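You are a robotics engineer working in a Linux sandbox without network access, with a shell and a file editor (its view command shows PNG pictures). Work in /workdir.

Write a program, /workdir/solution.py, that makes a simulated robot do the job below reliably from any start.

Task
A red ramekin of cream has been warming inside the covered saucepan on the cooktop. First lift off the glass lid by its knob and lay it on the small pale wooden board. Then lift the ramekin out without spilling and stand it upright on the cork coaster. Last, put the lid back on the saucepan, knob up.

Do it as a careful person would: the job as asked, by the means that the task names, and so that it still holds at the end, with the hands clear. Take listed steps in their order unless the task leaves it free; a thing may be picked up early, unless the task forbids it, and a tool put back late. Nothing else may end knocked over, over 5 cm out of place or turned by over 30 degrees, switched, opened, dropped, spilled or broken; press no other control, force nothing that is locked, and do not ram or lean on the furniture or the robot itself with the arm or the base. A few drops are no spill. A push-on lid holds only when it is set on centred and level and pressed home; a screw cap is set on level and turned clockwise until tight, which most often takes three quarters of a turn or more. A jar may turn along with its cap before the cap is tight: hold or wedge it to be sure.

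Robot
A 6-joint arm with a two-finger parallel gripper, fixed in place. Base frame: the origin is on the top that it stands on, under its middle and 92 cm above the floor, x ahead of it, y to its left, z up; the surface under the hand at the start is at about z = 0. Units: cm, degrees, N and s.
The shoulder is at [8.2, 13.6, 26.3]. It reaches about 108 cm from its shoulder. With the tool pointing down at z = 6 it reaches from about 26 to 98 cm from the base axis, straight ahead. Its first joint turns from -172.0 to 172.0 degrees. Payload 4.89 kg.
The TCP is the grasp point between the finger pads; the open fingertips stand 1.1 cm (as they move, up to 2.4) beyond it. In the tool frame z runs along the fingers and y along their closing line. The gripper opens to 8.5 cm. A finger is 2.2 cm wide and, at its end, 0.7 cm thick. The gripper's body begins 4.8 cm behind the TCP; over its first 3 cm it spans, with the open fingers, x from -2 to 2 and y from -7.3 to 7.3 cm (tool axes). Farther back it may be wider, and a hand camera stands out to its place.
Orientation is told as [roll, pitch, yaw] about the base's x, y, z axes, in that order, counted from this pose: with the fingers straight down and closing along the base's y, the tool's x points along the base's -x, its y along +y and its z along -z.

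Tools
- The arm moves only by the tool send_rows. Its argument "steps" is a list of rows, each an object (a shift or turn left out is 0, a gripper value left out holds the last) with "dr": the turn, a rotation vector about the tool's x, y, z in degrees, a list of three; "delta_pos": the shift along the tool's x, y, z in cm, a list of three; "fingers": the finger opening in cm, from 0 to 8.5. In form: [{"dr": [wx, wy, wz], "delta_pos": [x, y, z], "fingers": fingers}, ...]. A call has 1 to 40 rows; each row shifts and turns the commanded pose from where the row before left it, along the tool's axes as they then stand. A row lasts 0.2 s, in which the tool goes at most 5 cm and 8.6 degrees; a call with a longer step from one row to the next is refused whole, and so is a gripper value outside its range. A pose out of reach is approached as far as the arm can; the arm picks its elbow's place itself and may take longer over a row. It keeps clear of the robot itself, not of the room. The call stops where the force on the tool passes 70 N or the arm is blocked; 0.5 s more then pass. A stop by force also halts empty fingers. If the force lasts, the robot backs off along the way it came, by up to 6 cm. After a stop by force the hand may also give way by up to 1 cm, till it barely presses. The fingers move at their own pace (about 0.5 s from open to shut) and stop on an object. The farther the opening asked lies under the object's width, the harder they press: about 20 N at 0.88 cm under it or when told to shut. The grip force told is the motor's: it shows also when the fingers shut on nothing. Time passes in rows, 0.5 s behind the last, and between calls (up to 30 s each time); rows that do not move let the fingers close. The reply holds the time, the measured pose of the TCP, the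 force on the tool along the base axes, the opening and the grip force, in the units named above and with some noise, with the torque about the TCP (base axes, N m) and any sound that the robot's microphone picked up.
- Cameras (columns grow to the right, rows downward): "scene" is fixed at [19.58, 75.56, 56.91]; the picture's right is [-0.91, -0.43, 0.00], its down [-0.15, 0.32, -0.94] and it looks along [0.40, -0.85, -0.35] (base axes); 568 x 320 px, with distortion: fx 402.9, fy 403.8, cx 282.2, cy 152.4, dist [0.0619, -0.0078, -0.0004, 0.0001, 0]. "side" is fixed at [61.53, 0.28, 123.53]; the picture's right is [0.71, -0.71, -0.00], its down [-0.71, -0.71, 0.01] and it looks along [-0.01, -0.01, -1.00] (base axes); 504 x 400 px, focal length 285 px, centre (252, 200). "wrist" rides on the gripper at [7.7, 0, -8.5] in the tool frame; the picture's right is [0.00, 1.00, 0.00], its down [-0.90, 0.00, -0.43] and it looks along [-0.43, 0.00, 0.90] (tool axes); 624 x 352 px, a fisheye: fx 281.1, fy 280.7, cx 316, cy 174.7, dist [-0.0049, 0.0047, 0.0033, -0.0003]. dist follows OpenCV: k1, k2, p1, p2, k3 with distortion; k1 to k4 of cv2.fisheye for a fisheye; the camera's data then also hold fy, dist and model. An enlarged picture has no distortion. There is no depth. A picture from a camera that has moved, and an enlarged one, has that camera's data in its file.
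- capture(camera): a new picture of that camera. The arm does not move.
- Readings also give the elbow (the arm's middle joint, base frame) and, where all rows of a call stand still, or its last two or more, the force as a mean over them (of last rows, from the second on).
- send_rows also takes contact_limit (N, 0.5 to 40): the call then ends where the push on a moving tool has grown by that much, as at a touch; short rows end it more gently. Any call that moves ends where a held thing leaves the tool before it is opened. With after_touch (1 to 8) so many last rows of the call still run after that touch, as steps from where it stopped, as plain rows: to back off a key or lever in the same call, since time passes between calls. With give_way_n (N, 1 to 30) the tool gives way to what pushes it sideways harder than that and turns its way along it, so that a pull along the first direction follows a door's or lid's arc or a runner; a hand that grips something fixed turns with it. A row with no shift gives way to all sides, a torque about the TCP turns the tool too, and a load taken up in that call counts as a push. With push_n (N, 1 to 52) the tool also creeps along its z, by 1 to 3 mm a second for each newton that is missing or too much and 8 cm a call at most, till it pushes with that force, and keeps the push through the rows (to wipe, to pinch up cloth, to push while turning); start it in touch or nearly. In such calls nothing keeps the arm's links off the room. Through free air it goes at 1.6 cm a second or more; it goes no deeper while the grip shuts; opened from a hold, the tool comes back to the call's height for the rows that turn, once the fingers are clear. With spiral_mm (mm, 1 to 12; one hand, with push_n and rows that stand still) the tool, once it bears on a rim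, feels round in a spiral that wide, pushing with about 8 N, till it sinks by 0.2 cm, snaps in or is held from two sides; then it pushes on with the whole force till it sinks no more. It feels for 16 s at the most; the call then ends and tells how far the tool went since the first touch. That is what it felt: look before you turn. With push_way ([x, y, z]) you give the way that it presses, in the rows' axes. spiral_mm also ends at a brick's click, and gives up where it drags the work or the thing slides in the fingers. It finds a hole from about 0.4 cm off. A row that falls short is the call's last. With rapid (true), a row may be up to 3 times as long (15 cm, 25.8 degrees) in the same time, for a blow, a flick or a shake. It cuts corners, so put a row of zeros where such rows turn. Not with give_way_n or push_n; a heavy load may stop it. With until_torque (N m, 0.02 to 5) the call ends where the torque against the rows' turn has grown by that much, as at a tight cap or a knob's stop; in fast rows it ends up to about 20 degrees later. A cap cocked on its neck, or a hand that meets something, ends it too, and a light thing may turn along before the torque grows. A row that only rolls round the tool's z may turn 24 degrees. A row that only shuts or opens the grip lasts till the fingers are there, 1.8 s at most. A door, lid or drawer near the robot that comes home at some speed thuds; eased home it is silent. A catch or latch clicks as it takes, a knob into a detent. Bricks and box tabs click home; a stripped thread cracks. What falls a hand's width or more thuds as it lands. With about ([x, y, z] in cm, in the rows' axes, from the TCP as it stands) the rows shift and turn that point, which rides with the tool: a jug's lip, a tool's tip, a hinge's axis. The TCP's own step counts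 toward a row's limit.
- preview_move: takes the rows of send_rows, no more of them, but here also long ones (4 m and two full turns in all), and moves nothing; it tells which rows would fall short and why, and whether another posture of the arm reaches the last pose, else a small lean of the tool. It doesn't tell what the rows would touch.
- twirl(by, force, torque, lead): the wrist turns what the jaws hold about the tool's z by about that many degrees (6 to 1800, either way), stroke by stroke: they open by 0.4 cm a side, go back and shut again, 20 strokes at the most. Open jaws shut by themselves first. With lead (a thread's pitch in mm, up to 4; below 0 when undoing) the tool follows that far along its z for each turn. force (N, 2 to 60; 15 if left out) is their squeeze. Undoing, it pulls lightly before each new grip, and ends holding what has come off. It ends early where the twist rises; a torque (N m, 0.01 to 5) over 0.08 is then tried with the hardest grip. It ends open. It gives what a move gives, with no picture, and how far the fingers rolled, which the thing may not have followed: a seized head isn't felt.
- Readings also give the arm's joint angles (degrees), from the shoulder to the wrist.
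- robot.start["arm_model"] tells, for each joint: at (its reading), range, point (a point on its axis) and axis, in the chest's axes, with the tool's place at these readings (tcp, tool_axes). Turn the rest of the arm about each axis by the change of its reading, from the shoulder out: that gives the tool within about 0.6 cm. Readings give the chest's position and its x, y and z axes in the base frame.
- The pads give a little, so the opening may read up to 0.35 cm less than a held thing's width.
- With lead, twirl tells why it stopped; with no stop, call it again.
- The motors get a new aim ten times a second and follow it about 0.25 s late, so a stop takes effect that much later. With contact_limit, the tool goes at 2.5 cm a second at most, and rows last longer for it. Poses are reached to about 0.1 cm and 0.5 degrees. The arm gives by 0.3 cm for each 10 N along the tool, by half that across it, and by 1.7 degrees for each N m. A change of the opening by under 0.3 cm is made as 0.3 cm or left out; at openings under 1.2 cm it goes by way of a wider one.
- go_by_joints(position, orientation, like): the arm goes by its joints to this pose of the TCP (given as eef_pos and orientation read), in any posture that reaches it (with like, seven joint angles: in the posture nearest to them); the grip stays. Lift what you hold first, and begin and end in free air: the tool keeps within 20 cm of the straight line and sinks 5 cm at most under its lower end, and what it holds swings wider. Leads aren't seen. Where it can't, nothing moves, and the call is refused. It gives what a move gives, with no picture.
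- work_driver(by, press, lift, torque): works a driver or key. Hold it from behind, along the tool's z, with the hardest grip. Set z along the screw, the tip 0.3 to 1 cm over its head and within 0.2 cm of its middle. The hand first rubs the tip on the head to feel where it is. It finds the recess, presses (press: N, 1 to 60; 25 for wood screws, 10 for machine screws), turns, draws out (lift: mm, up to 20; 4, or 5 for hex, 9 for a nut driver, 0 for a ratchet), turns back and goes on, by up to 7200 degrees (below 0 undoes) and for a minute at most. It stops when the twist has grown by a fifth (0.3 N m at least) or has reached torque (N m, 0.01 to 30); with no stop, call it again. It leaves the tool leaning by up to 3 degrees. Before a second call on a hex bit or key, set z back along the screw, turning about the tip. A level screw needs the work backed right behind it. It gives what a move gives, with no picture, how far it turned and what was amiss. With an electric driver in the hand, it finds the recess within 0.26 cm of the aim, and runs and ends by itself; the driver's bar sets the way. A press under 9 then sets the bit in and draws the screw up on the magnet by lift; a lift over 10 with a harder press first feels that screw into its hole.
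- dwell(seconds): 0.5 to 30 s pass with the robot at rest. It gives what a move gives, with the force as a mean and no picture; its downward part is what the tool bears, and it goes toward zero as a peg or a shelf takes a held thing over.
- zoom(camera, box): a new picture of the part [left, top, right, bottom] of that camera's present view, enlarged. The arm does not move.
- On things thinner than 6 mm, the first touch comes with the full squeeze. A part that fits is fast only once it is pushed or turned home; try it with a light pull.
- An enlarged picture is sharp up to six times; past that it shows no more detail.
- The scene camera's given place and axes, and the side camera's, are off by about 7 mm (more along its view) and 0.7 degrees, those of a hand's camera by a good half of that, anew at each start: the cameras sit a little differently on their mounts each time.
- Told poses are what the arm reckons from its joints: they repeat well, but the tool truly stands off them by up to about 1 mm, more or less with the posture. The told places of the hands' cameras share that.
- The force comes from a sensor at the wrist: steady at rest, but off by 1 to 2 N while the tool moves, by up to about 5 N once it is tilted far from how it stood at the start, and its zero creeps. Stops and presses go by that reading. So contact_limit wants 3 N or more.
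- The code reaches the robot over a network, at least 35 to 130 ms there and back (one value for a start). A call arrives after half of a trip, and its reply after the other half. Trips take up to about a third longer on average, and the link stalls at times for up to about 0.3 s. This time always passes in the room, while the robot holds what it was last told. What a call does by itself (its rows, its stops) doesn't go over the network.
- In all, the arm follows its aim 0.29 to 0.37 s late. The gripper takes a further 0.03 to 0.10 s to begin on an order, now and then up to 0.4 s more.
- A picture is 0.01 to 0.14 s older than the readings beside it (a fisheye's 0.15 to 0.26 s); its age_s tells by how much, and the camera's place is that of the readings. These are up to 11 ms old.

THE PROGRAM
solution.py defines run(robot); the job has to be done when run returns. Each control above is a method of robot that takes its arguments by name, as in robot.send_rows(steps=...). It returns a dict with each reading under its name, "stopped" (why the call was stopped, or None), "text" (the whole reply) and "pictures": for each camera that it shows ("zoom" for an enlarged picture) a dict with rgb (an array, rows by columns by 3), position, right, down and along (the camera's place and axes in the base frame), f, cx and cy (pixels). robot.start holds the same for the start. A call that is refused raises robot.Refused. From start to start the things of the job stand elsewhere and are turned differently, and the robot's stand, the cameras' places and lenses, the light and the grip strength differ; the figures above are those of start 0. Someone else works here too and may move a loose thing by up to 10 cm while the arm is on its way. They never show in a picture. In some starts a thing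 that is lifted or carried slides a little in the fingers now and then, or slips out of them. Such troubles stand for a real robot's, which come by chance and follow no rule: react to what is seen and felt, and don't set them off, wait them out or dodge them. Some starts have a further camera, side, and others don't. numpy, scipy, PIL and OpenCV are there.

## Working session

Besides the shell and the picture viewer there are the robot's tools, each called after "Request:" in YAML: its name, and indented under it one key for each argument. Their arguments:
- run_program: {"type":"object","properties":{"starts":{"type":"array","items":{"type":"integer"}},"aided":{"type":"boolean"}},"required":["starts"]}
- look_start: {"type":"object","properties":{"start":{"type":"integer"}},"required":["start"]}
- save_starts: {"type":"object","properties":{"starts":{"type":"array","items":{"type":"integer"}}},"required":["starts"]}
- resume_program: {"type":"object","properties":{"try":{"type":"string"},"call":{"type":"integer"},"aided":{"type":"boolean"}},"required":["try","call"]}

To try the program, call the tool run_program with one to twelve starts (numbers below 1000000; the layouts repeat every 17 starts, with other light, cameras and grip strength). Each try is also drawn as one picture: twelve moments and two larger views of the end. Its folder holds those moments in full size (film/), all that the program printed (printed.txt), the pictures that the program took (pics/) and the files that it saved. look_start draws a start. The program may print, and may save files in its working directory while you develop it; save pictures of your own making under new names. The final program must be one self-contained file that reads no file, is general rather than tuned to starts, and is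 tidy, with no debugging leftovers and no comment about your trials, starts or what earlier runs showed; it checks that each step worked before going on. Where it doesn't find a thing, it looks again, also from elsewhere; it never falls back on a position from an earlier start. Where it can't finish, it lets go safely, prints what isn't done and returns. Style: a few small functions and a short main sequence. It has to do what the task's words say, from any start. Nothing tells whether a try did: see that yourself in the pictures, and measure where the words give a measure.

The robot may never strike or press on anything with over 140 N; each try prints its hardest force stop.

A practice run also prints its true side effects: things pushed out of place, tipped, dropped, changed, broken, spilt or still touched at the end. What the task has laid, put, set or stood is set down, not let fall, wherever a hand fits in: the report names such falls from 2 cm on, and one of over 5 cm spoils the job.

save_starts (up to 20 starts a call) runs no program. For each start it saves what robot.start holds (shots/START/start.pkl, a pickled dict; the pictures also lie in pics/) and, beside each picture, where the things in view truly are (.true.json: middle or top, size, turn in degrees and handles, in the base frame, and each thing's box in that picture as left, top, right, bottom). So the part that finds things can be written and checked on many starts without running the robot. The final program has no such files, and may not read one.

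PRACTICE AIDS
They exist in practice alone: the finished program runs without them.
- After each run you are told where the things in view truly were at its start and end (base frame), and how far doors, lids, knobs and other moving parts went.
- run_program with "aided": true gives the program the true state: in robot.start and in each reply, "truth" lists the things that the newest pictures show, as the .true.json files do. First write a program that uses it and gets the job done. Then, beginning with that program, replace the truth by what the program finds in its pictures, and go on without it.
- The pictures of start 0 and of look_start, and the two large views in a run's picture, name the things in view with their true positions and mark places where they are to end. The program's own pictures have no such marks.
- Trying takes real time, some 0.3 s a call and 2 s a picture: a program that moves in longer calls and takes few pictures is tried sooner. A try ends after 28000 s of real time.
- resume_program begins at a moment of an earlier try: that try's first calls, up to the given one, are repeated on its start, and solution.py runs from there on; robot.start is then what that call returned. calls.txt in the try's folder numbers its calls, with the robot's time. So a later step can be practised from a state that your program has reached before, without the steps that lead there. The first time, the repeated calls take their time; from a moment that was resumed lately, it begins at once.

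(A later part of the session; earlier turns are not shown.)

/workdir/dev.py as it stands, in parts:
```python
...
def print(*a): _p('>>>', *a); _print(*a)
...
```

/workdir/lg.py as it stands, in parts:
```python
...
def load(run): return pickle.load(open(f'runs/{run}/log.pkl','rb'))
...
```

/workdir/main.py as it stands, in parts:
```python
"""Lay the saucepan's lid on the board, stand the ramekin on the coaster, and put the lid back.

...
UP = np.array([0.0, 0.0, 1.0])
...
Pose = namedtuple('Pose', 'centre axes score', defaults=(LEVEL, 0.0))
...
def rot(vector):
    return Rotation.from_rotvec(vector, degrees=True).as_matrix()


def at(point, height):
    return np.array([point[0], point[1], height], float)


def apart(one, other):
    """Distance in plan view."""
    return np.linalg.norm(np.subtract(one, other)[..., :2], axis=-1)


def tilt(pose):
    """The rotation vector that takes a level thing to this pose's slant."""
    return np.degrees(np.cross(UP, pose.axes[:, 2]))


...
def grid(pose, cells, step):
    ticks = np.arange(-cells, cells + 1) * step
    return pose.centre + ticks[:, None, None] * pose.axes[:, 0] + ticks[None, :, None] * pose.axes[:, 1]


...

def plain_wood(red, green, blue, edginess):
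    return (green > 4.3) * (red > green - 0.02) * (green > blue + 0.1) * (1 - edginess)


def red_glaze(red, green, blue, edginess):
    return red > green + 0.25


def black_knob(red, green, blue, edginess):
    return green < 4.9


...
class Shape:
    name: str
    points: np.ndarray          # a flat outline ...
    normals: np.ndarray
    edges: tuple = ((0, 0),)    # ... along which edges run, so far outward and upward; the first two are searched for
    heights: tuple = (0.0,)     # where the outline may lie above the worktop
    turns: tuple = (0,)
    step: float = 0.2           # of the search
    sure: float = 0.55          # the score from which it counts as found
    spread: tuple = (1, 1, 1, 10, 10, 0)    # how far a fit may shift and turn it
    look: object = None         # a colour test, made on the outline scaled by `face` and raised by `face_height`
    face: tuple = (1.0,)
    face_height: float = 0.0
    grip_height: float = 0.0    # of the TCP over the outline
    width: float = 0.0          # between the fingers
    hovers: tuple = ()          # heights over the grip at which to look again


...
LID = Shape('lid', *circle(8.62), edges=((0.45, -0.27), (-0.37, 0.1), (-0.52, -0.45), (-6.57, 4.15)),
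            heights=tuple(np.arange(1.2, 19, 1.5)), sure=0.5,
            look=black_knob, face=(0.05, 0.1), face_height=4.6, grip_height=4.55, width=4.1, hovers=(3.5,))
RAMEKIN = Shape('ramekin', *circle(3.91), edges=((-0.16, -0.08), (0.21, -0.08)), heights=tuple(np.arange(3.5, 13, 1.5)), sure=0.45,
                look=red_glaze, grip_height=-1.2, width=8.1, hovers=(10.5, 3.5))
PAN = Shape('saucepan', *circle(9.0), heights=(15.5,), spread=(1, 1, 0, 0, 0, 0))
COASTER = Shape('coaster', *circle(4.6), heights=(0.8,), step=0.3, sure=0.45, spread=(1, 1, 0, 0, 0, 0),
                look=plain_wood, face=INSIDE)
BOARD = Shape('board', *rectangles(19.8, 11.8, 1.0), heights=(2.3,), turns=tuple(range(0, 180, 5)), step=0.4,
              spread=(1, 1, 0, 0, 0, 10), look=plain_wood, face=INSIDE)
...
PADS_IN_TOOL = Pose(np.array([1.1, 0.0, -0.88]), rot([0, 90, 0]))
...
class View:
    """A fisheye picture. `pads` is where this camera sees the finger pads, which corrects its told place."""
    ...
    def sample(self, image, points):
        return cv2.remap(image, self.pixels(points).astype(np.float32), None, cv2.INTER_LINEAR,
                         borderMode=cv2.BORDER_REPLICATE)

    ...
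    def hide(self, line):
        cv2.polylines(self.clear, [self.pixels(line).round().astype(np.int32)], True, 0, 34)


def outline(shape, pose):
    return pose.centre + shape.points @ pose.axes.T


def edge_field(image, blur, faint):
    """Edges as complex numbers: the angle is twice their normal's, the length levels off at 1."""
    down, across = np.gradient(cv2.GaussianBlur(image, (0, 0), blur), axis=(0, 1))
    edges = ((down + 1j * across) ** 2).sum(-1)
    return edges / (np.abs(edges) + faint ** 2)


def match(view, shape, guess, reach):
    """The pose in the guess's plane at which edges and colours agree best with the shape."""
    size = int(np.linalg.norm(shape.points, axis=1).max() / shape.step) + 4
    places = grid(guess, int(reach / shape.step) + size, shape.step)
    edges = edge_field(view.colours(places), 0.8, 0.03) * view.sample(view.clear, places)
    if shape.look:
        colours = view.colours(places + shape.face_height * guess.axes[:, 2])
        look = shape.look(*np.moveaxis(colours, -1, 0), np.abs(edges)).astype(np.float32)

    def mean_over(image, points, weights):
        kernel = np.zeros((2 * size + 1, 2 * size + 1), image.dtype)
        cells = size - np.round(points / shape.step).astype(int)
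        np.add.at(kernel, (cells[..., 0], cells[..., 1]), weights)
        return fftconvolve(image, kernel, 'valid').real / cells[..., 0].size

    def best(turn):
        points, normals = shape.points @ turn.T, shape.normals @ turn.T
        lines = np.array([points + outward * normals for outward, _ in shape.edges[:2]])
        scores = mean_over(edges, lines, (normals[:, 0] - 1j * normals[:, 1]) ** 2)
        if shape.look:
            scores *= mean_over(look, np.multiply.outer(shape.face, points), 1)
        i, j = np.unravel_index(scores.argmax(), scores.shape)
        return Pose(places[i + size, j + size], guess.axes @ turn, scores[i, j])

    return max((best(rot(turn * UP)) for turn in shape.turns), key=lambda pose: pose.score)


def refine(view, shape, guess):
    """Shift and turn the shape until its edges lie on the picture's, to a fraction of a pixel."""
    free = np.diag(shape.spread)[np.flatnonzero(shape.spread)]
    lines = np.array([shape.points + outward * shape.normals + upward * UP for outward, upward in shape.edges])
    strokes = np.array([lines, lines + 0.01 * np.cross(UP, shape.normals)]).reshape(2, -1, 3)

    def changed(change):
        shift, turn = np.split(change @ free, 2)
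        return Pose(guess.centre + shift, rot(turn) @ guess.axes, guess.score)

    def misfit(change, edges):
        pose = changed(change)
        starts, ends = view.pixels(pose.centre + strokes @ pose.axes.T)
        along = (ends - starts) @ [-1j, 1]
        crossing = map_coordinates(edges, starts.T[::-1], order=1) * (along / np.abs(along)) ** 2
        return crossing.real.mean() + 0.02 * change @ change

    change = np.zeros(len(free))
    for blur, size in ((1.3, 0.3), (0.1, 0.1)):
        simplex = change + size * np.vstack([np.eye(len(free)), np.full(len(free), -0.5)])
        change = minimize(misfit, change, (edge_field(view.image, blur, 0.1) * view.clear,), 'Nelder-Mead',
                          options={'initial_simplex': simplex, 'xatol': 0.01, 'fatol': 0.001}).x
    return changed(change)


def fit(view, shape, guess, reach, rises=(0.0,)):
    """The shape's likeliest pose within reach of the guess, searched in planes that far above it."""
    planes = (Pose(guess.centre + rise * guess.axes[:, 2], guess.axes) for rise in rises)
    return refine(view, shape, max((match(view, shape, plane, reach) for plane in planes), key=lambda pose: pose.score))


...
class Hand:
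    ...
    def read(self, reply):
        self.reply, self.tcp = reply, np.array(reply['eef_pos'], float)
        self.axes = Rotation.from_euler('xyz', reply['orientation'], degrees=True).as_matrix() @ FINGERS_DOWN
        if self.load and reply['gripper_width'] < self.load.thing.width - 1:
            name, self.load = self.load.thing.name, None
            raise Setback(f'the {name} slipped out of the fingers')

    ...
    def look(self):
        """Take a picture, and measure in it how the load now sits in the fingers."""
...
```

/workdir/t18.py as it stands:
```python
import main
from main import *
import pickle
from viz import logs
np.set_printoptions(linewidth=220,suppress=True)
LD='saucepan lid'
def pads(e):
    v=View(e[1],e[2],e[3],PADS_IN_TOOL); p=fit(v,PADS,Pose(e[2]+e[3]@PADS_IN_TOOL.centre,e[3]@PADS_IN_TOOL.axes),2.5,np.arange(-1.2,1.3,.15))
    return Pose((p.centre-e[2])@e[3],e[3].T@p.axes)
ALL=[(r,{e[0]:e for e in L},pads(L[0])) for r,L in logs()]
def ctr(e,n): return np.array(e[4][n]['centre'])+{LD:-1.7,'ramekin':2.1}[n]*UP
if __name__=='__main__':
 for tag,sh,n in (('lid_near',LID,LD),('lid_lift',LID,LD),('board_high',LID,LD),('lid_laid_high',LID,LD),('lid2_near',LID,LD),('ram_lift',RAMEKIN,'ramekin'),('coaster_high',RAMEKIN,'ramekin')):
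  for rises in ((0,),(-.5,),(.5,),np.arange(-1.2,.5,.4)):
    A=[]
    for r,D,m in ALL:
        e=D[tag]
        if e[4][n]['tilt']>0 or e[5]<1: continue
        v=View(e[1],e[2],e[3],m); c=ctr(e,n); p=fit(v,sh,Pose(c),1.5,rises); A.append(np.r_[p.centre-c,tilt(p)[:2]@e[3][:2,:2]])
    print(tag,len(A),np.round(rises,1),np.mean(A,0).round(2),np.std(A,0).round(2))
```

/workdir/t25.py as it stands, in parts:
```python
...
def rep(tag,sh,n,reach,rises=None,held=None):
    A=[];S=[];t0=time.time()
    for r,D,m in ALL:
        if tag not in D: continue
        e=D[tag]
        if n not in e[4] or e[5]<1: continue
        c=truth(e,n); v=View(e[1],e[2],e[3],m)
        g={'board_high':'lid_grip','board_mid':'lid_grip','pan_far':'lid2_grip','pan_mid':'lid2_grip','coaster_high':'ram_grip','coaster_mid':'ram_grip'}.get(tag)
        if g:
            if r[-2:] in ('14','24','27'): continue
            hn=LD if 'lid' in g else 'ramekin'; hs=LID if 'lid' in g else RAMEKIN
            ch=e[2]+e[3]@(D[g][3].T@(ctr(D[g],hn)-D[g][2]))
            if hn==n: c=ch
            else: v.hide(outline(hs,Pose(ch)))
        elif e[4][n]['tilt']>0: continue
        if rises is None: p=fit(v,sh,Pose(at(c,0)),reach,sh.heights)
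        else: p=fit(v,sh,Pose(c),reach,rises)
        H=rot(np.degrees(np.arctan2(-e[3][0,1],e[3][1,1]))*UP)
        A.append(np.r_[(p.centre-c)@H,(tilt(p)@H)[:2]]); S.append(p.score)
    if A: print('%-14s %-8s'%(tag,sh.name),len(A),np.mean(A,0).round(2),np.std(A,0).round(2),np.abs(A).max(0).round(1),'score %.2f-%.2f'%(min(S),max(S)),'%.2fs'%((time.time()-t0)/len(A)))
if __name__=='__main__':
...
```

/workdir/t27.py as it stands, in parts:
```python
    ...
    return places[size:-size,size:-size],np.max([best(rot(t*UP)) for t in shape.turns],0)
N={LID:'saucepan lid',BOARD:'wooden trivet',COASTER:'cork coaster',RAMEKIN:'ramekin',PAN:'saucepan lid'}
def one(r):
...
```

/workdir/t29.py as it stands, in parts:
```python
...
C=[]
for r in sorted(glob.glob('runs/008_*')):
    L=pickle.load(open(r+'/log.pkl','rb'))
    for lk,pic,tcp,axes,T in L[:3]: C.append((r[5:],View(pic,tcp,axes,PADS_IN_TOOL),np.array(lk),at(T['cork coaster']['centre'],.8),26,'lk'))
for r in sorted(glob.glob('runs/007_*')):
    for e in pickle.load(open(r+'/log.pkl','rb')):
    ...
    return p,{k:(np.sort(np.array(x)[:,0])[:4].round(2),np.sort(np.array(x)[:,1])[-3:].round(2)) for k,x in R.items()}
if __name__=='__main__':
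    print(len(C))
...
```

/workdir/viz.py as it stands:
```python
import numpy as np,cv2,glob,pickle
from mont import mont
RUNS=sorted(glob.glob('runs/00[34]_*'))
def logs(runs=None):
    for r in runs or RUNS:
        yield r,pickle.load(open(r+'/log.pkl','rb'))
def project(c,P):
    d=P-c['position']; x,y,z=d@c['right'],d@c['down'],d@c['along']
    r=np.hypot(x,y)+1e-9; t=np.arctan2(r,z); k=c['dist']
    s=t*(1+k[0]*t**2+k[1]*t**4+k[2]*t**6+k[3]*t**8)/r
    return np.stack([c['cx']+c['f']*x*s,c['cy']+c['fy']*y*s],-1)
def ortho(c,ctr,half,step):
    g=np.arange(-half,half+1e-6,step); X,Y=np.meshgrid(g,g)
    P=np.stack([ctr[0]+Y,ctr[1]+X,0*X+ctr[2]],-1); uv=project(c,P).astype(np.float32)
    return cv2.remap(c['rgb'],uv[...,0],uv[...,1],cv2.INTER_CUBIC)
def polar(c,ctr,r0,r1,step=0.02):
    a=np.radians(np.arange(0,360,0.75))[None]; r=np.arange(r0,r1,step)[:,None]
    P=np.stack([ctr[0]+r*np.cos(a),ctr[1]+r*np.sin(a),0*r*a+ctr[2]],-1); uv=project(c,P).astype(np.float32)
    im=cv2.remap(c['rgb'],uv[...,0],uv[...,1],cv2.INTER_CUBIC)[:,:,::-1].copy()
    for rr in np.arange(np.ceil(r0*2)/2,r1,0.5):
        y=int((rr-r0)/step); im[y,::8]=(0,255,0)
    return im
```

```bash
cd /workdir && cat > t30.py <<'EOF'
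from main import *
import pickle,glob,sys
from multiprocessing import Pool
np.set_printoptions(linewidth=250,suppress=True)
NM={LID:'saucepan lid',BOARD:'wooden trivet',COASTER:'cork coaster',RAMEKIN:'ramekin',PAN:'saucepan'}
def tc(T,sh):
    t=T[NM[sh]]; c=np.array(t['centre'])
    return c-8.33*rot(t['yaw']*UP)[:,0] if sh is PAN else c
C=[]
for r in sorted(glob.glob('runs/008_*')):
    L=pickle.load(open(r+'/log.pkl','rb'))
    for j,(lk,pic,tcp,axes,T) in enumerate(L):
        v=View(pic,tcp,axes,PADS_IN_TOOL)
        for sh in (LID,BOARD,COASTER,PAN):
            if j in (0,1,3,4) or sh is BOARD: C.append((r[5:],v,sh,np.array(lk),tc(T,sh),26,'lk',apart(tc(T,sh),lk)<{LID:22,PAN:22,BOARD:24,COASTER:20}[sh] and j in {LID:(3,),PAN:(3,),BOARD:(0,2),COASTER:(0,1)}[sh]))
for r in sorted(glob.glob('runs/007_*')):
    for e in pickle.load(open(r+'/log.pkl','rb')):
        T=e[4]
        if e[2][2]<30 or any(n not in T for n in NM.values()): continue
        v=View(e[1],e[2],e[3],Pose(*e[6])); load=None if e[5]>8.4 else RAMEKIN if e[5]>7 else LID
        if load: v.hide(outline(load,Pose(e[2]-load.grip_height*UP)))
        for sh in NM:
            c=tc(T,sh)
            if apart(e[2],c)>9 or sh is load: continue
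            cover={BOARD:LID,COASTER:RAMEKIN,RAMEKIN:LID}.get(sh)
            if load is LID and sh is RAMEKIN: continue
            cov=cover and cover is not load and apart(tc(T,cover),c)<5
            C.append((r[5:],v,sh,c,c,13,'load' if load else 'covered' if cov else 'above',True))
def maps(view, shape, guess, reach,blur,faint,pw):
    step=.2 if shape is COASTER else shape.step
    size = int(np.linalg.norm(shape.points, axis=1).max() / step) + 4
    places = grid(guess, int(reach / step) + size, step)
    edges = edge_field(view.colours(places), blur, faint) * view.sample(view.clear, places)
    colours = view.colours(places + shape.face_height * guess.axes[:, 2])
    if shape.look: look = shape.look(*np.moveaxis(colours, -1, 0), np.abs(edges)**pw).astype(np.float32)
    def mean_over(image, points, weights):
        kernel = np.zeros((2 * size + 1, 2 * size + 1), image.dtype)
        cells = size - np.round(points / step).astype(int)
        np.add.at(kernel, (cells[..., 0], cells[..., 1]), weights)
        return fftconvolve(image, kernel, 'valid').real / cells[..., 0].size
    def best(turn):
        points, normals = shape.points @ turn.T, shape.normals @ turn.T
        lines = np.array([points + outward * normals for outward, _ in shape.edges[:2]])
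        scores = mean_over(edges, lines, (normals[:, 0] - 1j * normals[:, 1]) ** 2)
        if shape.look: scores *= mean_over(look, np.multiply.outer(shape.face, points), 1)
        return scores
    return places[size:-size,size:-size],np.max([best(rot(t*UP)) for t in shape.turns],0)
def ev(p):
    R={}
    for name,v,sh,near,c,reach,kind,vis in C:
        tr=fa=0
        for h in sh.heights:
            P,S=maps(v,sh,Pose(at(near,h)),reach,*p); d=apart(P,c); ok=apart(P,near)<=reach
            tr=max(tr,(S*ok*(d<2.5)).max()); fa=max(fa,(S*ok*(d>{BOARD:10,LID:12}.get(sh,4))).max())
        R.setdefault((sh.name,kind),[]).append((tr if vis else np.nan,fa))
    return p,{k:(len(x),np.sort(np.array(x)[:,0])[:4].round(2),np.sort(np.array(x)[:,1])[-3:].round(2)) for k,x in sorted(R.items())}
if __name__=='__main__':
    print(len(C))
    for p,R in Pool(2).imap(ev,[(.8,.03,1),(.5,.012,6)]):
        print(p)
        for k,x in R.items(): print('  %-24s'%(k,),*x)
EOF
OMP_NUM_THREADS=1 python t30.py
```

```text
302
(0.8, 0.03, 1)
  ('board', 'above')       13 [0.71 0.71 0.74 0.76] [0.22 0.23 0.23]
  ('board', 'covered')     12 [0.15 0.15 0.18 0.18] [0.16 0.17 0.17]
  ('board', 'lk')          54 [0.54 0.62 0.69 0.69] [0.4  0.47 0.47]
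  ('board', 'load')        6 [0.44 0.57 0.62 0.62] [0.15 0.15 0.19]
  ('coaster', 'above')     12 [0.37 0.37 0.47 0.54] [0.24 0.24 0.27]
  ('coaster', 'covered')   6 [0.02 0.03 0.03 0.04] [0.22 0.23 0.3 ]
  ('coaster', 'lk')        36 [0.33 0.43 0.56 0.59] [0.3  0.31 0.31]
  ('coaster', 'load')      6 [0.39 0.4  0.46 0.54] [0.22 0.23 0.23]
  ('lid', 'above')         28 [0.83 0.85 0.85 0.85] [0.29 0.3  0.37]
  ('lid', 'lk')            36 [0.63 0.63 0.88 0.91] [0.42 0.42 0.49]
  ('ramekin', 'above')     13 [0.72 0.73 0.73 0.74] [0.22 0.22 0.38]
  ('ramekin', 'covered')   12 [0.13 0.14 0.16 0.16] [0.08 0.13 0.13]
  ('saucepan', 'above')    25 [0.89 0.89 0.89 0.9 ] [0.42 0.43 0.45]
  ('saucepan', 'lk')       36 [0.7  0.71 0.91 0.96] [0.46 0.47 0.48]
  ('saucepan', 'load')     7 [0.62 0.69 0.7  0.73] [0.3  0.35 0.37]
(0.5, 0.012, 6)
  ('board', 'above')       13 [0.76 0.76 0.8  0.82] [0.25 0.25 0.27]
  ('board', 'covered')     12 [0.2  0.2  0.22 0.22] [0.2  0.2  0.23]
  ('board', 'lk')          54 [0.59 0.67 0.75 0.76] [0.48 0.56 0.57]
  ('board', 'load')        6 [0.48 0.64 0.68 0.7 ] [0.19 0.19 0.24]
  ('coaster', 'above')     12 [0.58 0.59 0.7  0.72] [0.32 0.35 0.37]
  ('coaster', 'covered')   6 [0.03 0.03 0.04 0.04] [0.28 0.32 0.36]
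  ('coaster', 'lk')        36 [0.56 0.6  0.71 0.78] [0.42 0.42 0.43]
  ('coaster', 'load')      6 [0.48 0.55 0.58 0.73] [0.29 0.29 0.35]
  ('lid', 'above')         28 [0.88 0.88 0.89 0.89] [0.35 0.35 0.41]
  ('lid', 'lk')            36 [0.63 0.63 0.91 0.91] [0.48 0.5  0.53]
  ('ramekin', 'above')     13 [0.82 0.82 0.83 0.84] [0.25 0.28 0.43]
  ('ramekin', 'covered')   12 [0.16 0.17 0.17 0.18] [0.09 0.15 0.15]
  ('saucepan', 'above')    25 [0.87 0.89 0.89 0.89] [0.49 0.49 0.51]
  ('saucepan', 'lk')       36 [0.71 0.72 0.91 0.96] [0.52 0.53 0.53]
  ('saucepan', 'load')     7 [0.61 0.71 0.71 0.72] [0.35 0.35 0.39]
```

```bash
cd /workdir && sed -n '/Done: lay the lid/,$p' runs/007_start6/dbg.txt | cut -c1-190
```

```text
>>> Done: lay the lid on the board.
grip 8.5 8.5 0.0 [0.8, 0.3, 0.9]
mv t83 [89.  13.4 35. ] ori [-0.1, 0.1, -11.8] err [ 0.03 -0.    0.06] F [-0.2, -0.6, 0.4] T  w 8.5 elb 22.2  
  fit  ramekin reach 13 z 35 score 0.88 [98.06 13.5  10.25] tilt [ 0.2 -0.3]  ERR [ 0.06 -0.2  -0.65] 0 0.3s
  fit  saucepan reach 13 z 35 score 0.90 [97.81 13.55 15.5 ] tilt [0. 0.]  ERR [-0.2  -0.14  0.  ] 0 0.1s
mv t86 [97.4 13.4 19.5] ori [0.3, -8.9, 8.2] err [ 0.04  0.01 -0.01] F [0.2, 1.0, 1.0] T  w 8.5 elb 27.8  
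  fit  ramekin reach 2.5 z 20 score 0.80 [97.95 13.6  10.83] tilt [-0.5  1.2]  ERR [-0.05 -0.1  -0.07] 0 0.1s
mv t88 [98.3 13.7 13.1] ori [-0.1, -9.1, 8.8] err [ 0.05  0.03 -0.06] F [0.2, 1.1, 0.8] T  w 8.5 elb 28.6  
  fit  ramekin reach 2.5 z 13 score 0.78 [98.03 13.65 10.82] tilt [-0.5  0.3]  ERR [ 0.03 -0.05 -0.08] 0 0.1s
mv t90 [98.4 13.7 12.4] ori [-0.1, -9.1, 8.3] err [-0.07 -0.01  0.07] F [0.6, 0.4, 0.5] T  w 8.5 elb 29.0  
mv t92 [98.4 13.7  9.6] ori [-0.1, -9.1, 8.3] err [-0.01  0.04  0.01] F [0.3, 0.6, 0.9] T [-0.07, 0.08, 0.01] w 8.5 elb 30.1  
grip 0 8.0 24.3 [0.5, 0.7, 3.4]
mv t96 [98.4 13.7 12.7] ori [-0.1, -9.1, 8.3] err [ 0.05  0.01 -0.11] F [0.6, 0.4, -1.7] T  w 8.0 elb 28.4  
mv t99 [93.1 12.9 35. ] ori [-0.1, -9.1, 8.3] err [-0.03 -0.06  0.03] F [1.1, 0.5, -1.5] T  w 8.0 elb 26.6  
mv t107 [ 31.3 -17.9  35. ] ori [-0.1, -9.2, -63.2] err [ 0.03  0.07 -0.04] F [1.3, -0.1, -2.1] T  w 8.0 elb 130.9  
  fit held ramekin reach 1.5 z 35 score 0.66 [ 31.22 -17.6   36.13] tilt [-0.2  0. ] intool [ 0.08  0.03 -1.2 ] ERR [ 0.02 -0.1  -0.07] 0 0.1s
  fit  coaster reach 13 z 35 score 0.76 [ 32.91 -20.75   0.8 ] tilt [0. 0.]  ERR [-0.49  0.35  0.  ] 0 0.1s
mv t110 [ 33. -21.  22.] ori [-0.1, -9.0, -62.7] err [ 0.01 -0.01 -0.02] F [0.7, 0.5, -1.6] T  w 8.0 elb 144.1  
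  fit held ramekin reach 1.5 z 22 score 0.65 [ 32.92 -20.76  23.15] tilt [-0.1  0.1] intool [ 0.09  0.04 -1.19] ERR [ 0.02 -0.06 -0.05] 0 0.1s
  fit  coaster reach 1.5 z 22 score 0.72 [ 33.06 -20.81   0.8 ] tilt [0. 0.]  ERR [-0.34  0.29  0.  ] 0 0.1s
mv t113 [ 33.1 -21.1   6.3] ori [0.4, -8.8, -62.3] err [ 0.04  0.04 -0.02] F [0.4, 0.3, -1.7] T  w 8.0 elb 154.7  
mv t116 [ 33.1 -21.1   2.3] ori [0.4, -8.8, -62.3] err [0.   0.02 1.51] F [1.1, 0.2, -1.6] T [-0.03, 0.16, -0.03] w 7.96 elb 154.9 stopped in row 11: the force on the tool changed by as much
grip 8.5 8.5 0.1 [1.1, 0.2, 0.1]
mv t119 [ 33.2 -21.    8.3] ori [0.4, -8.8, -62.3] err [-0.04  0.06  0.02] F [1.4, 0.0, -0.7] T  w 8.5 elb 154.3  
  fit  ramekin reach 2.5 z 8 score 0.79 [ 32.97 -20.71   4.98] tilt [0.8 0.3]  ERR [-0.03  0.09 -0.02] 0 0.1s
mv t121 [ 33.1 -21.   11.4] ori [0.4, -8.8, -62.3] err [ 0.05 -0.04  0.02] F [1.8, 0.4, -0.8] T  w 8.5 elb 152.8  
mv t124 [ 33.2 -21.   35. ] ori [0.4, -8.8, -62.3] err [ 0.05  0.04 -0.06] F [0.9, -0.1, -0.3] T  w 8.5 elb 128.1  
mv t126 [ 31.4 -17.6  35. ] ori [-0.2, 0.0, -62.5] err [0.01 0.04 0.04] F [0.5, -0.3, -0.1] T  w 8.5 elb 125.6  
  fit  coaster reach 13 z 35 score 0.21 [ 41.99 -15.59   0.8 ] tilt [0. 0.]  ERR [8.59 5.51 0.  ] 0 0.1s
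>>> Done: stand the ramekin on the coaster.
grip 8.5 8.5 0.1 [0.7, -0.2, 0.1]
mv t132 [68.4 -3.4 35. ] ori [0.1, 0.1, -3.4] err [ 0.02 -0.11  0.01] F [-0.4, -0.3, 0.0] T  w 8.5 elb 83.9  
  fit  lid reach 13 z 35 score 0.86 [71.65 -3.77  3.42] tilt [-0.6  2.9]  ERR [-0.35 -0.27 -0.78] 0 0.6s
mv t136 [71.9 -3.7 11.5] ori [-0.1, -13.1, -3.0] err [ 0.01 -0.02 -0.03] F [1.3, 1.0, 0.4] T  w 8.5 elb 105.2  
  fit  lid reach 2.5 z 11 score 0.77 [71.9  -3.59  4.19] tilt [-0.2  0.6]  ERR [-0.1  -0.09 -0.01] 0 0.1s
mv t137 [72.  -3.6 11.5] ori [-0.1, -13.1, 1.8] err [ 0.06  0.03 -0.04] F [0.8, 1.2, 0.6] T  w 8.5 elb 105.0  
mv t140 [72.  -3.6  8.7] ori [-0.1, -13.1, 1.8] err [0.02 0.04 0.05] F [0.5, 1.1, 1.1] T [-0.17, 0.12, -0.02] w 8.5 elb 105.6  
grip 0 4.1 23.4 [0.7, 1.7, 0.9]
mv t144 [72.  -3.5 11.8] ori [-0.1, -13.1, 1.8] err [ 0.02  0.   -0.09] F [0.4, 1.1, -2.9] T  w 4.1 elb 105.0  
mv t147 [72.  -3.5 35. ] ori [-0.1, -13.1, 1.8] err [0.   0.01 0.05] F [1.5, 1.0, -2.5] T  w 4.1 elb 90.0  
mv t151 [94.3 14.2 35. ] ori [0.1, -13.3, -11.5] err [-0.    0.04 -0.05] F [0.8, 0.3, -2.9] T  w 4.1 elb 28.0  
  fit held lid reach 1.5 z 35 score 0.54 [94.37 14.2  30.36] tilt [0.2 2.5] intool [ 0.97 -0.04  4.49] ERR [ 0.07  0.   -0.04] 0 0.2s
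  fit  saucepan reach 13 z 35 score 0.83 [97.75 13.58 15.5 ] tilt [0. 0.]  ERR [-0.26 -0.11  0.  ] 0 0.1s
mv t153 [97.5 13.6 26.6] ori [0.2, -15.5, -11.5] err [-0.02 -0.03 -0.05] F [1.0, 0.9, -2.5] T  w 4.1 elb 32.0  
  fit held lid reach 1.5 z 27 score 0.53 [97.57 13.56 21.91] tilt [-0.4 -2. ] intool [ 1.12 -0.05  4.49] ERR [-0.03 -0.04 -0.09] 2 0.2s
  fit  saucepan reach 1.5 z 27 score 0.49 [97.47 13.7  15.5 ] tilt [0. 0.]  ERR [-0.54  0.01  0.  ] 0 0.1s
mv t155 [97.5 13.7 23.1] ori [0.4, -13.6, -11.6] err [ 0.02 -0.04 -0.02] F [0.7, 0.7, -2.1] T  w 4.1 elb 32.2  
mv t157 [97.5 13.7 19.1] ori [0.4, -13.6, -11.6] err [ 0.03 -0.01  2.14] F [0.7, 0.7, -2.5] T [-0.08, 0.12, -0.03] w 4.1 elb 34.1 stopped in row 9: the force on the tool changed by as much a
   !! saucepan lid [97.5, 13.8, 18.4] -> [98.1, 13.7, 17.7] -44.0 0
grip 8.5 8.5 0.0 [0.9, 1.0, 0.2]
mv t161 [97.5 13.7 25.8] ori [0.1, -13.3, -11.5] err [ 0.    0.   -0.04] F [0.6, 0.8, -0.1] T  w 8.5 elb 28.0  
  fit  lid reach 2.5 z 26 score 0.73 [97.03 13.88 16.84] tilt [-1.6  1.4]  ERR [-1.07  0.18  0.84] 0 0.3s
mv t163 [97.5 13.7 28.8] ori [0.1, -13.3, -11.5] err [0.01 0.01 0.04] F [1.0, 0.5, -0.5] T  w 8.5 elb 22.5  
mv t164 [94.6 13.3 35. ] ori [0.1, -13.3, -11.5] err [-0.05  0.01  0.02] F [1.3, 0.3, 0.2] T  w 8.5 elb 27.5  
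mv t166 [88.9 14.1 35. ] ori [0.0, -0.2, -16.6] err [-0.01  0.03 -0.04] F [0.0, 0.1, 0.2] T  w 8.5 elb 23.6  
  fit  saucepan reach 13 z 35 score 0.96 [97.91 13.54 15.5 ] tilt [0. 0.]  ERR [-0.1  -0.25  0.  ] 0 0.1s
>>> Setback: the lid does not rest well on the saucepan.
grip 8.5 8.5 0.1 [0.2, 0.1, -0.2]
mv t168 [88.9 14.1 35. ] ori [0.0, -0.1, -16.6] err [-0.    0.05  0.01] F [0.2, -0.2, 0.1] T  w 8.5 elb 23.1  
  fit  lid reach 13 z 35 score 0.92 [97.91 13.57 15.7 ] tilt [-0.2 -0.4]  ERR [-0.19 -0.13 -0.3 ] 0 0.6s
mv t172 [97.9 13.6 23.8] ori [0.2, -12.9, -11.4] err [0.01 0.02 0.06] F [0.9, 0.6, 0.2] T  w 8.5 elb 28.1  
  fit  lid reach 2.5 z 24 score 0.81 [97.97 13.7  16.02] tilt [-0.2  0.5]  ERR [-0.13  0.    0.02] 0 0.2s
mv t173 [98.  13.7 23.4] ori [0.2, -12.9, -11.4] err [-0.01  0.01 -0.01] F [0.9, 0.6, 0.6] T  w 8.5 elb 27.7  
mv t176 [98.  13.7 20.6] ori [-0.1, -13.2, -11.3] err [-0.01 -0.   -0.02] F [1.6, 1.2, 0.5] T [-0.16, 0.24, -0.03] w 8.5 elb 31.5  
grip 0 4.1 23.9 [1.0, 0.8, 1.0]
mv t180 [98.  13.7 23.6] ori [-0.1, -13.2, -11.3] err [ 0.   -0.03 -0.06] F [0.7, 1.2, -2.8] T  w 4.1 elb 27.9  
mv t182 [94.5 13.2 35. ] ori [-0.1, -13.2, -11.3] err [-0.    0.01  0.03] F [1.0, 1.6, -2.6] T  w 4.1 elb 27.1  
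mv t184 [94.3 14.2 35. ] ori [-0.1, -13.2, -11.8] err [ 0.    0.01 -0.01] F [1.1, 0.8, -2.3] T  w 4.1 elb 27.0  
  fit held lid reach 1.5 z 35 score 0.53 [94.3  14.16 30.45] tilt [-0.3  0.5] intool [ 1.07 -0.04  4.41] ERR [-0.1  -0.04 -0.05] 0 0.2s
  fit  saucepan reach 13 z 35 score 0.82 [97.65 13.6  15.5 ] tilt [0. 0.]  ERR [-0.36 -0.19  0.  ] 0 0.1s
mv t186 [97.5 13.6 26.5] ori [0.2, -13.4, -11.4] err [ 0.02  0.03 -0.02] F [0.8, 1.0, -2.4] T  w 4.1 elb 27.3  
  fit held lid reach 1.5 z 27 score 0.55 [97.5  13.61 21.97] tilt [0.1 0.1] intool [ 1.06 -0.03  4.42] ERR [-0.1   0.01 -0.03] 0 0.2s
  fit  saucepan reach 1.5 z 27 score 0.51 [97.45 13.69 15.5 ] tilt [0. 0.]  ERR [-0.56 -0.1   0.  ] 0 0.1s
mv t188 [97.5 13.7 23.1] ori [0.2, -13.4, -11.4] err [-0.   -0.04  0.04] F [0.7, 0.7, -1.6] T  w 4.1 elb 32.2  
mv t190 [97.5 13.7 19.1] ori [0.2, -13.4, -11.4] err [-0.01  0.03  2.07] F [0.9, 1.0, -3.1] T [-0.16, 0.12, -0.07] w 4.1 elb 34.3 stopped in row 10: the force on the tool changed by as much 
   !! saucepan lid [97.4, 13.8, 18.3] -> [97.9, 13.7, 17.7] -44.0 0
grip 8.5 8.5 0.0 [0.5, 0.9, 0.3]
mv t194 [97.5 13.7 25.6] ori [0.3, -13.5, -11.4] err [-0.02 -0.01  0.05] F [1.0, 0.9, -0.4] T  w 8.5 elb 29.1  
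  fit  lid reach 2.5 z 26 score 0.71 [97.82 13.62 15.89] tilt [-0.2  0.6]  ERR [-0.08 -0.08 -0.11] 0 0.2s
mv t196 [97.4 13.7 28.6] ori [0.2, -13.5, -11.4] err [-0.02  0.   -0.02] F [1.1, 0.8, 0.3] T  w 8.5 elb 24.2  
mv t197 [94.7 13.3 35. ] ori [0.3, -13.5, -11.4] err [0.04 0.02 0.  ] F [1.4, 1.3, -0.5] T  w 8.5 elb 27.1  
mv t199 [89.  13.5 35. ] ori [-0.1, -0.1, -11.8] err [-0.03 -0.04 -0.03] F [0.4, 0.3, 0.4] T  w 8.5 elb 23.6  
  fit  saucepan reach 13 z 35 score 0.97 [97.72 13.48 15.5 ] tilt [0. 0.]  ERR [-0.09 -0.31  0.  ] 0 0.1s
>>> Done: put the lid back on the saucepan.
```

```bash
cd /workdir && for s in 0 14 15 16 20; do echo == $s; grep -E "held|reach 1.5|stopped|Setback|!!" runs/007_start$s/dbg.txt | cut -c1-150; done
```

```text
== 0
  fit held lid reach 1.5 z 35 score 0.67 [47.71 -9.55 30.  ] tilt [ 1.7 -0.9] intool [-0.16  0.07  4.88] ERR [ 0.01  0.15 -0.4 ] 0 0.2s
  fit held lid reach 1.5 z 22 score 0.67 [ 50.97 -10.65  17.55] tilt [-0.3 -0.1] intool [-0.16 -0.09  4.44] ERR [-0.03 -0.15  0.05] 2 0.2s
  fit  board reach 1.5 z 22 score 0.34 [ 50.95 -10.55   2.3 ] tilt [0. 0.]  ERR [-0.35  0.15  0.  ] 0 0.1s
mv t77 [ 50.9 -10.4   7.1] ori [-1.5, 0.7, -13.3] err [0.01 0.03 1.78] F [-0.1, -0.5, -2.9] T [0.07, 0.0, -0.01] w 4.09 elb 129.3 stopped in row 11: t
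  fit held ramekin reach 1.5 z 35 score 0.68 [ 31.3  -24.65  36.07] tilt [0.6 0. ] intool [-0.21  0.04 -1.25] ERR [ 0.1   0.05 -0.03] 0 0.2s
  fit held ramekin reach 1.5 z 22 score 0.70 [ 33.62 -26.67  23.41] tilt [1.4 3.1] intool [-0.31  0.23 -1.38] ERR [0.22 0.13 0.21] 0 0.1s
  fit  coaster reach 1.5 z 22 score 0.42 [ 33.73 -26.74   0.8 ] tilt [0. 0.]  ERR [-0.07  0.16  0.  ] 0 0.0s
mv t127 [ 33.4 -26.7   2.1] ori [0.7, -3.2, -44.5] err [0.04 0.01 1.87] F [0.1, -0.2, -1.8] T [0.05, 0.03, -0.01] w 8.09 elb 145.4 stopped in row 10: 
   !! ramekin [33.6, -26.8, 3.2] -> [33.5, -26.8, 2.9] -102.0 0
  fit held lid reach 1.5 z 35 score 0.71 [87.51 19.83 30.45] tilt [0.4 0.4] intool [-0.07  0.    4.49] ERR [ 0.01  0.03 -0.05] 0 0.2s
  fit held lid reach 1.5 z 26 score 0.71 [90.43 20.67 21.56] tilt [ 3.3 -1. ] intool [ 0.1  -0.03  4.9 ] ERR [-0.17 -0.13 -0.44] 0 0.2s
  fit  saucepan reach 1.5 z 26 score 0.34 [90.88 20.75 15.5 ] tilt [0. 0.]  ERR [-0.13 -0.04  0.  ] 0 0.1s
mv t169 [91.  21.1 19.4] ori [-3.4, 1.5, 13.7] err [0.03 0.04 1.6 ] F [-0.1, 0.0, -1.8] T [0.04, 0.02, -0.01] w 4.03 elb 26.1 stopped in row 11: the f
   !! saucepan lid [91.1, 21.0, 18.2] -> [91.0, 20.8, 17.7] -46.0 0
== 14
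  fit held lid reach 1.5 z 35 score 0.71 [56.84  0.66 30.3 ] tilt [2.5 0.5] intool [-0.07  0.15  4.71] ERR [-0.06  0.06 -0.  ] 2 0.2s
  fit held lid reach 1.5 z 22 score 0.63 [60.24  1.13 16.75] tilt [0.9 0.8] intool [-0.05  0.61  5.24] ERR [ 0.04  0.23 -0.35] 5 0.1s
  fit  board reach 1.5 z 22 score 0.46 [60.27  0.69  2.3 ] tilt [0. 0.]  ERR [-0.23 -0.01  0.  ] 0 0.1s
mv t70 [60.1  0.4  8. ] ori [-3.8, -1.2, 1.1] err [ 0.04 -0.    1.67] F [0.2, -0.5, -1.9] T [-0.05, 0.02, 0.0] w 4.03 elb 117.4 stopped in row 11: the
   !! saucepan lid [60.3, 0.4, 6.4] -> [60.3, 0.5, 5.9] -59.0 0
  fit held ramekin reach 1.5 z 35 score 0.72 [ 49.14 -15.27  36.24] tilt [2.1 2.2] intool [-0.04  0.13 -1.43] ERR [0.04 0.13 0.14] 0 0.1s
  fit held ramekin reach 1.5 z 22 score 0.62 [ 51.17 -17.24  23.65] tilt [ 0.6 -0.5] intool [ 0.38 -0.05 -1.66] ERR [-0.43  0.36  0.45] 3 0.1s
  fit  coaster reach 1.5 z 22 score 0.62 [ 51.62 -17.46   0.8 ] tilt [0. 0.]  ERR [-0.48  0.24  0.  ] 0 0.1s
mv t117 [ 52.  -17.8   1.9] ori [-0.9, -2.7, -40.8] err [0.05 0.08 2.14] F [0.0, -0.1, -1.4] T [0.02, -0.01, 0.01] w 7.95 elb 127.1 stopped in row 9: 
  fit held lid reach 1.5 z 35 score 0.72 [87.65 19.33 29.66] tilt [-2.9 -1.9] intool [-0.03 -0.63  5.26] ERR [-0.05 -0.27 -0.44] 7 0.2s
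  fit held lid reach 1.5 z 27 score 0.73 [89.79 20.51 22.46] tilt [-3.2  0.4] intool [-0.21 -0.54  4.81] ERR [ 0.09 -0.09 -0.04] 3 0.2s
  fit  saucepan reach 1.5 z 27 score 0.41 [90.94 20.81 15.5 ] tilt [0. 0.]  ERR [-0.07  0.02  0.  ] 0 0.1s
mv t158 [90.8 20.7 19.3] ori [6.7, 0.2, 13.8] err [ 0.03 -0.03  1.57] F [0.3, 0.1, -2.0] T [0.03, 0.07, -0.02] w 4.0 elb 31.3 stopped in row 11: the f
== 15
  fit held lid reach 1.5 z 35 score 0.69 [53.68 12.82 30.2 ] tilt [ 2.9 -1.4] intool [ 0.36 -0.04  4.88] ERR [-0.02 -0.08 -0.4 ] 0 0.2s
  fit held lid reach 1.5 z 22 score 0.64 [57.12 13.86 17.47] tilt [-3.5  1.5] intool [0.23 0.03 4.46] ERR [-0.08 -0.04  0.07] 3 0.2s
  fit  board reach 1.5 z 22 score 0.32 [56.68 13.81  2.3 ] tilt [0. 0.]  ERR [-0.62 -0.09  0.  ] 0 0.1s
mv t76 [56.5 13.7  7.2] ori [0.7, -5.4, 15.4] err [-0.02  0.05  1.63] F [0.1, -0.3, -2.3] T [0.01, 0.0, 0.02] w 4.04 elb 123.6 stopped in row 11: the 
  fit held ramekin reach 1.5 z 35 score 0.71 [ 39.99 -19.14  36.07] tilt [-1.4  1.3] intool [-0.33  0.06 -1.02] ERR [ 0.19 -0.14 -0.13] 0 0.1s
  fit held ramekin reach 1.5 z 22 score 0.73 [ 41.27 -21.83  23.08] tilt [ 1.1 -1.1] intool [-0.21 -0.07 -1.08] ERR [-0.03 -0.13 -0.02] 2 0.1s
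  fit  coaster reach 1.5 z 22 score 0.33 [ 41.21 -21.43   0.8 ] tilt [0. 0.]  ERR [-0.59  0.57  0.  ] 0 0.1s
mv t125 [ 41.2 -21.2   2.4] ori [0.5, 0.3, -61.3] err [-0.06  0.04  1.5 ] F [0.4, -0.5, -1.1] T [0.06, 0.05, 0.01] w 8.12 elb 138.9 stopped in row 11:
  fit held lid reach 1.5 z 35 score 0.71 [87.66 26.55 30.4 ] tilt [-0.4  0.4] intool [ 0.33 -0.02  4.55] ERR [-0.04 -0.05  0.1 ] 0 0.1s
  fit held lid reach 1.5 z 27 score 0.72 [90.96 27.75 22.01] tilt [-0.1  0.1] intool [ 0.29 -0.01  4.57] ERR [0.06 0.05 0.01] 0 0.2s
  fit  saucepan reach 1.5 z 27 score 0.35 [90.92 27.71 15.5 ] tilt [0. 0.]  ERR [-0.09 -0.08  0.  ] 0 0.1s
mv t170 [90.8 27.7 19.1] ori [0.3, -6.0, 17.8] err [ 0.01 -0.03  1.69] F [0.5, 0.2, -2.8] T [-0.02, 0.02, 0.04] w 4.04 elb 36.3 stopped in row 10: the
== 16
  fit held lid reach 1.5 z 35 score 0.66 [55.22  8.31 30.35] tilt [0.  0.1] intool [-0.1  -0.02  4.48] ERR [0.02 0.01 0.05] 0 0.2s
  fit held lid reach 1.5 z 22 score 0.64 [58.8   8.72 17.62] tilt [-0.  -0.5] intool [-0.08 -0.01  4.4 ] ERR [0.   0.02 0.12] 0 0.2s
  fit  board reach 1.5 z 22 score 0.36 [58.89  8.91  2.3 ] tilt [0. 0.]  ERR [-0.11  0.01  0.  ] 0 0.2s
mv t70 [58.9  8.9  7.1] ori [0.4, 0.3, 9.7] err [0.06 0.01 1.69] F [0.3, 0.1, -2.6] T [-0.03, 0.03, 0.01] w 4.04 elb 117.3 stopped in row 11: the forc
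  fit held ramekin reach 1.5 z 35 score 0.74 [ 47.98 -12.85  36.34] tilt [-0.3  2.5] intool [ 0.05 -0.06 -1.51] ERR [-0.22  0.05  0.44] 0 0.1s
  fit held ramekin reach 1.5 z 22 score 0.69 [ 51.75 -14.01  23.4 ] tilt [-0.8  0.8] intool [-0.16  0.19 -1.39] ERR [0.05 0.09 0.3 ] 2 0.1s
  fit  coaster reach 1.5 z 22 score 0.40 [ 51.79 -13.97   0.8 ] tilt [0. 0.]  ERR [-0.11  0.03  0.  ] 0 0.0s
mv t115 [ 51.6 -14.1   2.1] ori [2.6, -2.5, -22.2] err [0.06 0.05 2.02] F [-0.5, -0.2, -1.1] T [0.04, -0.05, 0.02] w 8.08 elb 129.9 stopped in row 10:
  fit held lid reach 1.5 z 35 score 0.71 [87.52 19.69 30.06] tilt [ 3.5 -1. ] intool [ 0.03 -0.08  4.91] ERR [-0.08 -0.11 -0.24] 0 0.2s
  fit held lid reach 1.5 z 27 score 0.70 [89.52 20.25 22.14] tilt [-0.9  3.3] intool [ 0.01 -0.12  4.77] ERR [-0.08 -0.25 -0.06] 4 0.2s
  fit  saucepan reach 1.5 z 27 score 0.44 [90.95 20.67 15.5 ] tilt [0. 0.]  ERR [-0.06 -0.12  0.  ] 0 0.1s
mv t155 [90.8 21.  19.3] ori [-2.9, -1.4, 13.5] err [0.03 0.   1.93] F [-0.2, 0.2, -2.2] T [0.09, 0.02, 0.0] w 4.08 elb 34.6 stopped in row 10: the fo
   !! saucepan lid [90.9, 20.9, 18.2] -> [90.9, 20.9, 17.7] -45.0 0
== 20
  fit held lid reach 1.5 z 35 score 0.69 [55.76  5.27 30.64] tilt [0.1 0.3] intool [0.02 0.02 4.44] ERR [-0.04 -0.03 -0.06] 0 0.2s
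  fit held lid reach 1.5 z 22 score 0.71 [59.23  5.77 17.11] tilt [0.4 0.5] intool [0.   0.02 4.83] ERR [0.03 0.07 0.01] 0 0.2s
  fit  board reach 1.5 z 22 score 0.47 [59.48  5.62  2.3 ] tilt [0. 0.]  ERR [-0.32  0.12  0.  ] 0 0.1s
mv t63 [59.4  5.7  7.5] ori [-0.5, -1.0, 5.8] err [0.07 0.   1.51] F [0.3, -0.2, -1.8] T [0.14, 0.02, 0.0] w 4.05 elb 118.0 stopped in row 12: the for
mv t93 [86.5 24.1 35. ] ori [0.2, 0.0, 16.4] err [ 0.32  0.07 -9.83] F [-0.1, 0.0, 0.3] T  w 0.0 elb 39.6 stopped in row 7: the held thing left the to
>>> Setback: the ramekin slipped out of the fingers.
  fit held ramekin reach 1.5 z 35 score 0.70 [ 32.64 -14.43  36.49] tilt [ 2.8 -1.4] intool [ 0.18  0.04 -1.39] ERR [-0.06  0.07  0.19] 0 0.1s
  fit held ramekin reach 1.5 z 22 score 0.66 [ 36.01 -16.52  23.21] tilt [-2.4  1.4] intool [ 0.08  0.03 -1.18] ERR [ 0.11  0.18 -0.09] 3 0.1s
  fit  coaster reach 1.5 z 22 score 0.39 [ 36.05 -16.46   0.8 ] tilt [0. 0.]  ERR [-0.15  0.24  0.  ] 0 0.0s
mv t131 [ 36.1 -16.5   2.3] ori [-0.4, 0.1, -28.7] err [ 0.08 -0.04  2.46] F [-0.1, -0.3, -1.4] T [0.05, -0.02, 0.01] w 7.95 elb 149.2 stopped in row 
  fit held lid reach 1.5 z 35 score 0.70 [83.44 23.42 30.  ] tilt [0.7 1.9] intool [0.33 0.06 5.04] ERR [-0.16  0.02 -0.6 ] 0 0.2s
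  fit held lid reach 1.5 z 27 score 0.72 [87.39 24.35 22.61] tilt [-0.3 -1.5] intool [ 0.21 -0.01  4.39] ERR [0.09 0.05 0.01] 2 0.2s
  fit  saucepan reach 1.5 z 27 score 0.39 [87.13 24.37 15.5 ] tilt [0. 0.]  ERR [-0.28  0.08  0.  ] 0 0.1s
mv t172 [87.3 24.5 18.9] ori [-0.6, -0.4, 16.7] err [-0.   -0.04  2.02] F [0.5, -0.2, -3.0] T [0.02, 0.07, 0.0] w 4.05 elb 43.1 stopped in row 10: the
   !! saucepan lid [87.1, 24.3, 18.2] -> [87.4, 24.3, 17.7] -45.0 0
```

```bash
cd /workdir && python - <<'EOF'
s=open('main.py').read()
s=s.replace("""def plain_wood(red, green, blue, edginess):
    return (green > 4.3) * (red > green - 0.02) * (green > blue + 0.1) * (1 - edginess)


def red_glaze(red, green, blue, edginess):
    return red > green + 0.25


def black_knob(red, green, blue, edginess):
    return green < 4.9
""","""def plain_wood(colours):
    red, green, blue = np.moveaxis(colours, -1, 0)
    return (green > 4.3) * (red > green - 0.02) * (green > blue + 0.1) * (1 - np.abs(edge_field(colours, 0.7, 0.03)))


def red_glaze(colours):
    return colours[..., 0] > colours[..., 1] + 0.25


def black_knob(colours):
    return colours[..., 1] < 4.9
""")
s=s.replace("""    sure: float = 0.55          # the score from which it counts as found
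""","""    faint: float = 0.03         # the contrast at which an edge counts half
    sure: float = 0.55          # the score from which it counts as found
""")
s=s.replace("heights=tuple(np.arange(1.2, 19, 1.5)), sure=0.5,\n            look","heights=tuple(np.arange(1.2, 19, 1.5)),\n            look")
s=s.replace("heights=tuple(np.arange(3.5, 13, 1.5)), sure=0.45,","heights=tuple(np.arange(3.5, 13, 1.5)),")
s=s.replace("heights=(0.8,), step=0.3, sure=0.45,","heights=(0.8,), faint=0.01, sure=0.48,")
s=s.replace("""    edges = edge_field(view.colours(places), 0.8, 0.03) * view.sample(view.clear, places)
    if shape.look:
        colours = view.colours(places + shape.face_height * guess.axes[:, 2])
        look = shape.look(*np.moveaxis(colours, -1, 0), np.abs(edges)).astype(np.float32)
""","""    edges = edge_field(view.colours(places), 0.7, shape.faint) * view.sample(view.clear, places)
    look = shape.look and shape.look(view.colours(places + shape.face_height * guess.axes[:, 2])).astype(np.float32)
    centres = places[size:-size, size:-size]
""")
s=s.replace("""        i, j = np.unravel_index(scores.argmax(), scores.shape)
        return Pose(places[i + size, j + size], guess.axes @ turn, scores[i, j])
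""","""        scores[np.linalg.norm(centres - guess.centre, axis=-1) > reach] = 0
        return Pose(centres.reshape(-1, 3)[scores.argmax()], guess.axes @ turn, scores.max())
""")
s=s.replace('''    """Shift and turn the shape until its edges lie on the picture's, to a fraction of a pixel."""''','''    """Shift and turn the shape until its edges lie on the picture's. Returns the misfit and the pose."""''')
s=s.replace("""        change = minimize(misfit, change, (edge_field(view.image, blur, 0.1) * view.clear,), 'Nelder-Mead',
                          options={'initial_simplex': simplex, 'xatol': 0.01, 'fatol': 0.001}).x
    return changed(change)
""","""        edges = edge_field(view.image, blur, 0.1) * view.clear
        change = minimize(misfit, change, (edges,), 'Nelder-Mead',
                          options={'initial_simplex': simplex, 'xatol': 0.01, 'fatol': 0.001}).x
    return misfit(change, edges), changed(change)
""")
s=s.replace("""    return refine(view, shape, max((match(view, shape, plane, reach) for plane in planes), key=lambda pose: pose.score))
""","""    matches = sorted((match(view, shape, plane, reach) for plane in planes), key=lambda pose: -pose.score)
    likely = [pose for pose in matches[:3] if pose.score >= matches[0].score - 0.1]
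    return min((refine(view, shape, pose) for pose in likely), key=lambda result: result[0])[1]
""")
open('main.py','w').write(s)
EOF
cat > t31.py <<'EOF'
from t18 import *
import time,sys
def cases(tag,n):
    for r,D,m in ALL:
        if tag not in D or r[-2:] in ('14','24','27'): continue
        e=D[tag]
        if e[5]<1: continue
        g='ram_grip' if 'coaster' in tag else 'lid_grip' if 'board' in tag else 'lid2_grip'
        c=e[2]+e[3]@(D[g][3].T@(ctr(D[g],n)-D[g][2])); A=e[3]@D[g][3].T
        yield e,View(e[1],e[2],e[3],m),Pose(c,A)
def rep(name,f,tags,sh,n):
    A=[];t0=time.time()
    for tag in tags:
        for e,v,g in cases(tag,n):
            p=f(v,sh,g); A.append(np.r_[(p.centre-g.centre)@e[3],((tilt(p)-tilt(g))@e[3])[:2]])
    print('%-14s %-8s'%(name,sh.name),len(A),np.mean(A,0).round(2),np.std(A,0).round(2),np.abs(A).max(0).round(1),'%.2fs'%((time.time()-t0)/len(A)))
def planes(v,sh,g,rises): return sorted((match(v,sh,Pose(g.centre+d*g.axes[:,2],g.axes),1.5) for d in rises),key=lambda p:-p.score)
R=np.arange(-1.2,.5,.4)
V={'top1':lambda v,sh,g:refine(v,sh,planes(v,sh,g,R)[0])[1],
'top3':lambda v,sh,g:fit(v,sh,g,1.5,R),
'all':lambda v,sh,g:min((refine(v,sh,p) for p in planes(v,sh,g,R)),key=lambda r:r[0])[1],
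'stay':lambda v,sh,g:refine(v,sh,g)[1],
}
if __name__=='__main__':
  for sh,n,tags in ((LID,LD,('board_high','board_mid','pan_far','pan_mid')),(RAMEKIN,'ramekin',('coaster_high','coaster_mid'))):
    for k,f in V.items(): rep(k,f,tags,sh,n)
EOF
OMP_NUM_THREADS=1 python t31.py
```

```text
top1           lid      44 [ 0.01 -0.04  0.21 -0.21  0.15] [0.25 0.15 0.37 1.53 1.23] [1.5 0.5 1.1 4.3 3.6] 0.15s
top3           lid      44 [ 0.04 -0.03  0.13 -0.18  0.1 ] [0.12 0.15 0.29 1.87 0.64] [0.7 0.6 0.9 6.7 2.3] 0.40s
all            lid      44 [ 0.03 -0.03  0.09  0.14  0.23] [0.12 0.15 0.27 1.71 0.5 ] [0.7 0.6 0.9 6.7 2.3] 0.68s
stay           lid      44 [ 0.02 -0.04  0.07  0.19 -0.11] [0.07 0.11 0.22 1.45 1.3 ] [0.1 0.4 0.6 4.7 6.1] 0.10s
top1           ramekin  16 [-0.03 -0.01  0.15 -0.02  0.54] [0.22 0.1  0.43 1.11 1.7 ] [0.4 0.2 1.2 2.7 3.7] 0.08s
top3           ramekin  16 [-0.04  0.    0.18 -0.45  0.19] [0.27 0.06 0.38 0.99 1.02] [0.4 0.2 1.2 2.7 3. ] 0.28s
all            ramekin  16 [-0.02 -0.02  0.17 -0.46 -0.  ] [0.24 0.08 0.45 0.99 0.72] [0.4 0.2 1.5 2.7 1.8] 0.47s
stay           ramekin  16 [ 0.03  0.06 -0.04 -0.01  1.24] [0.19 0.13 0.17 2.14 1.58] [0.4 0.3 0.3 7.4 4.6] 0.10s
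```

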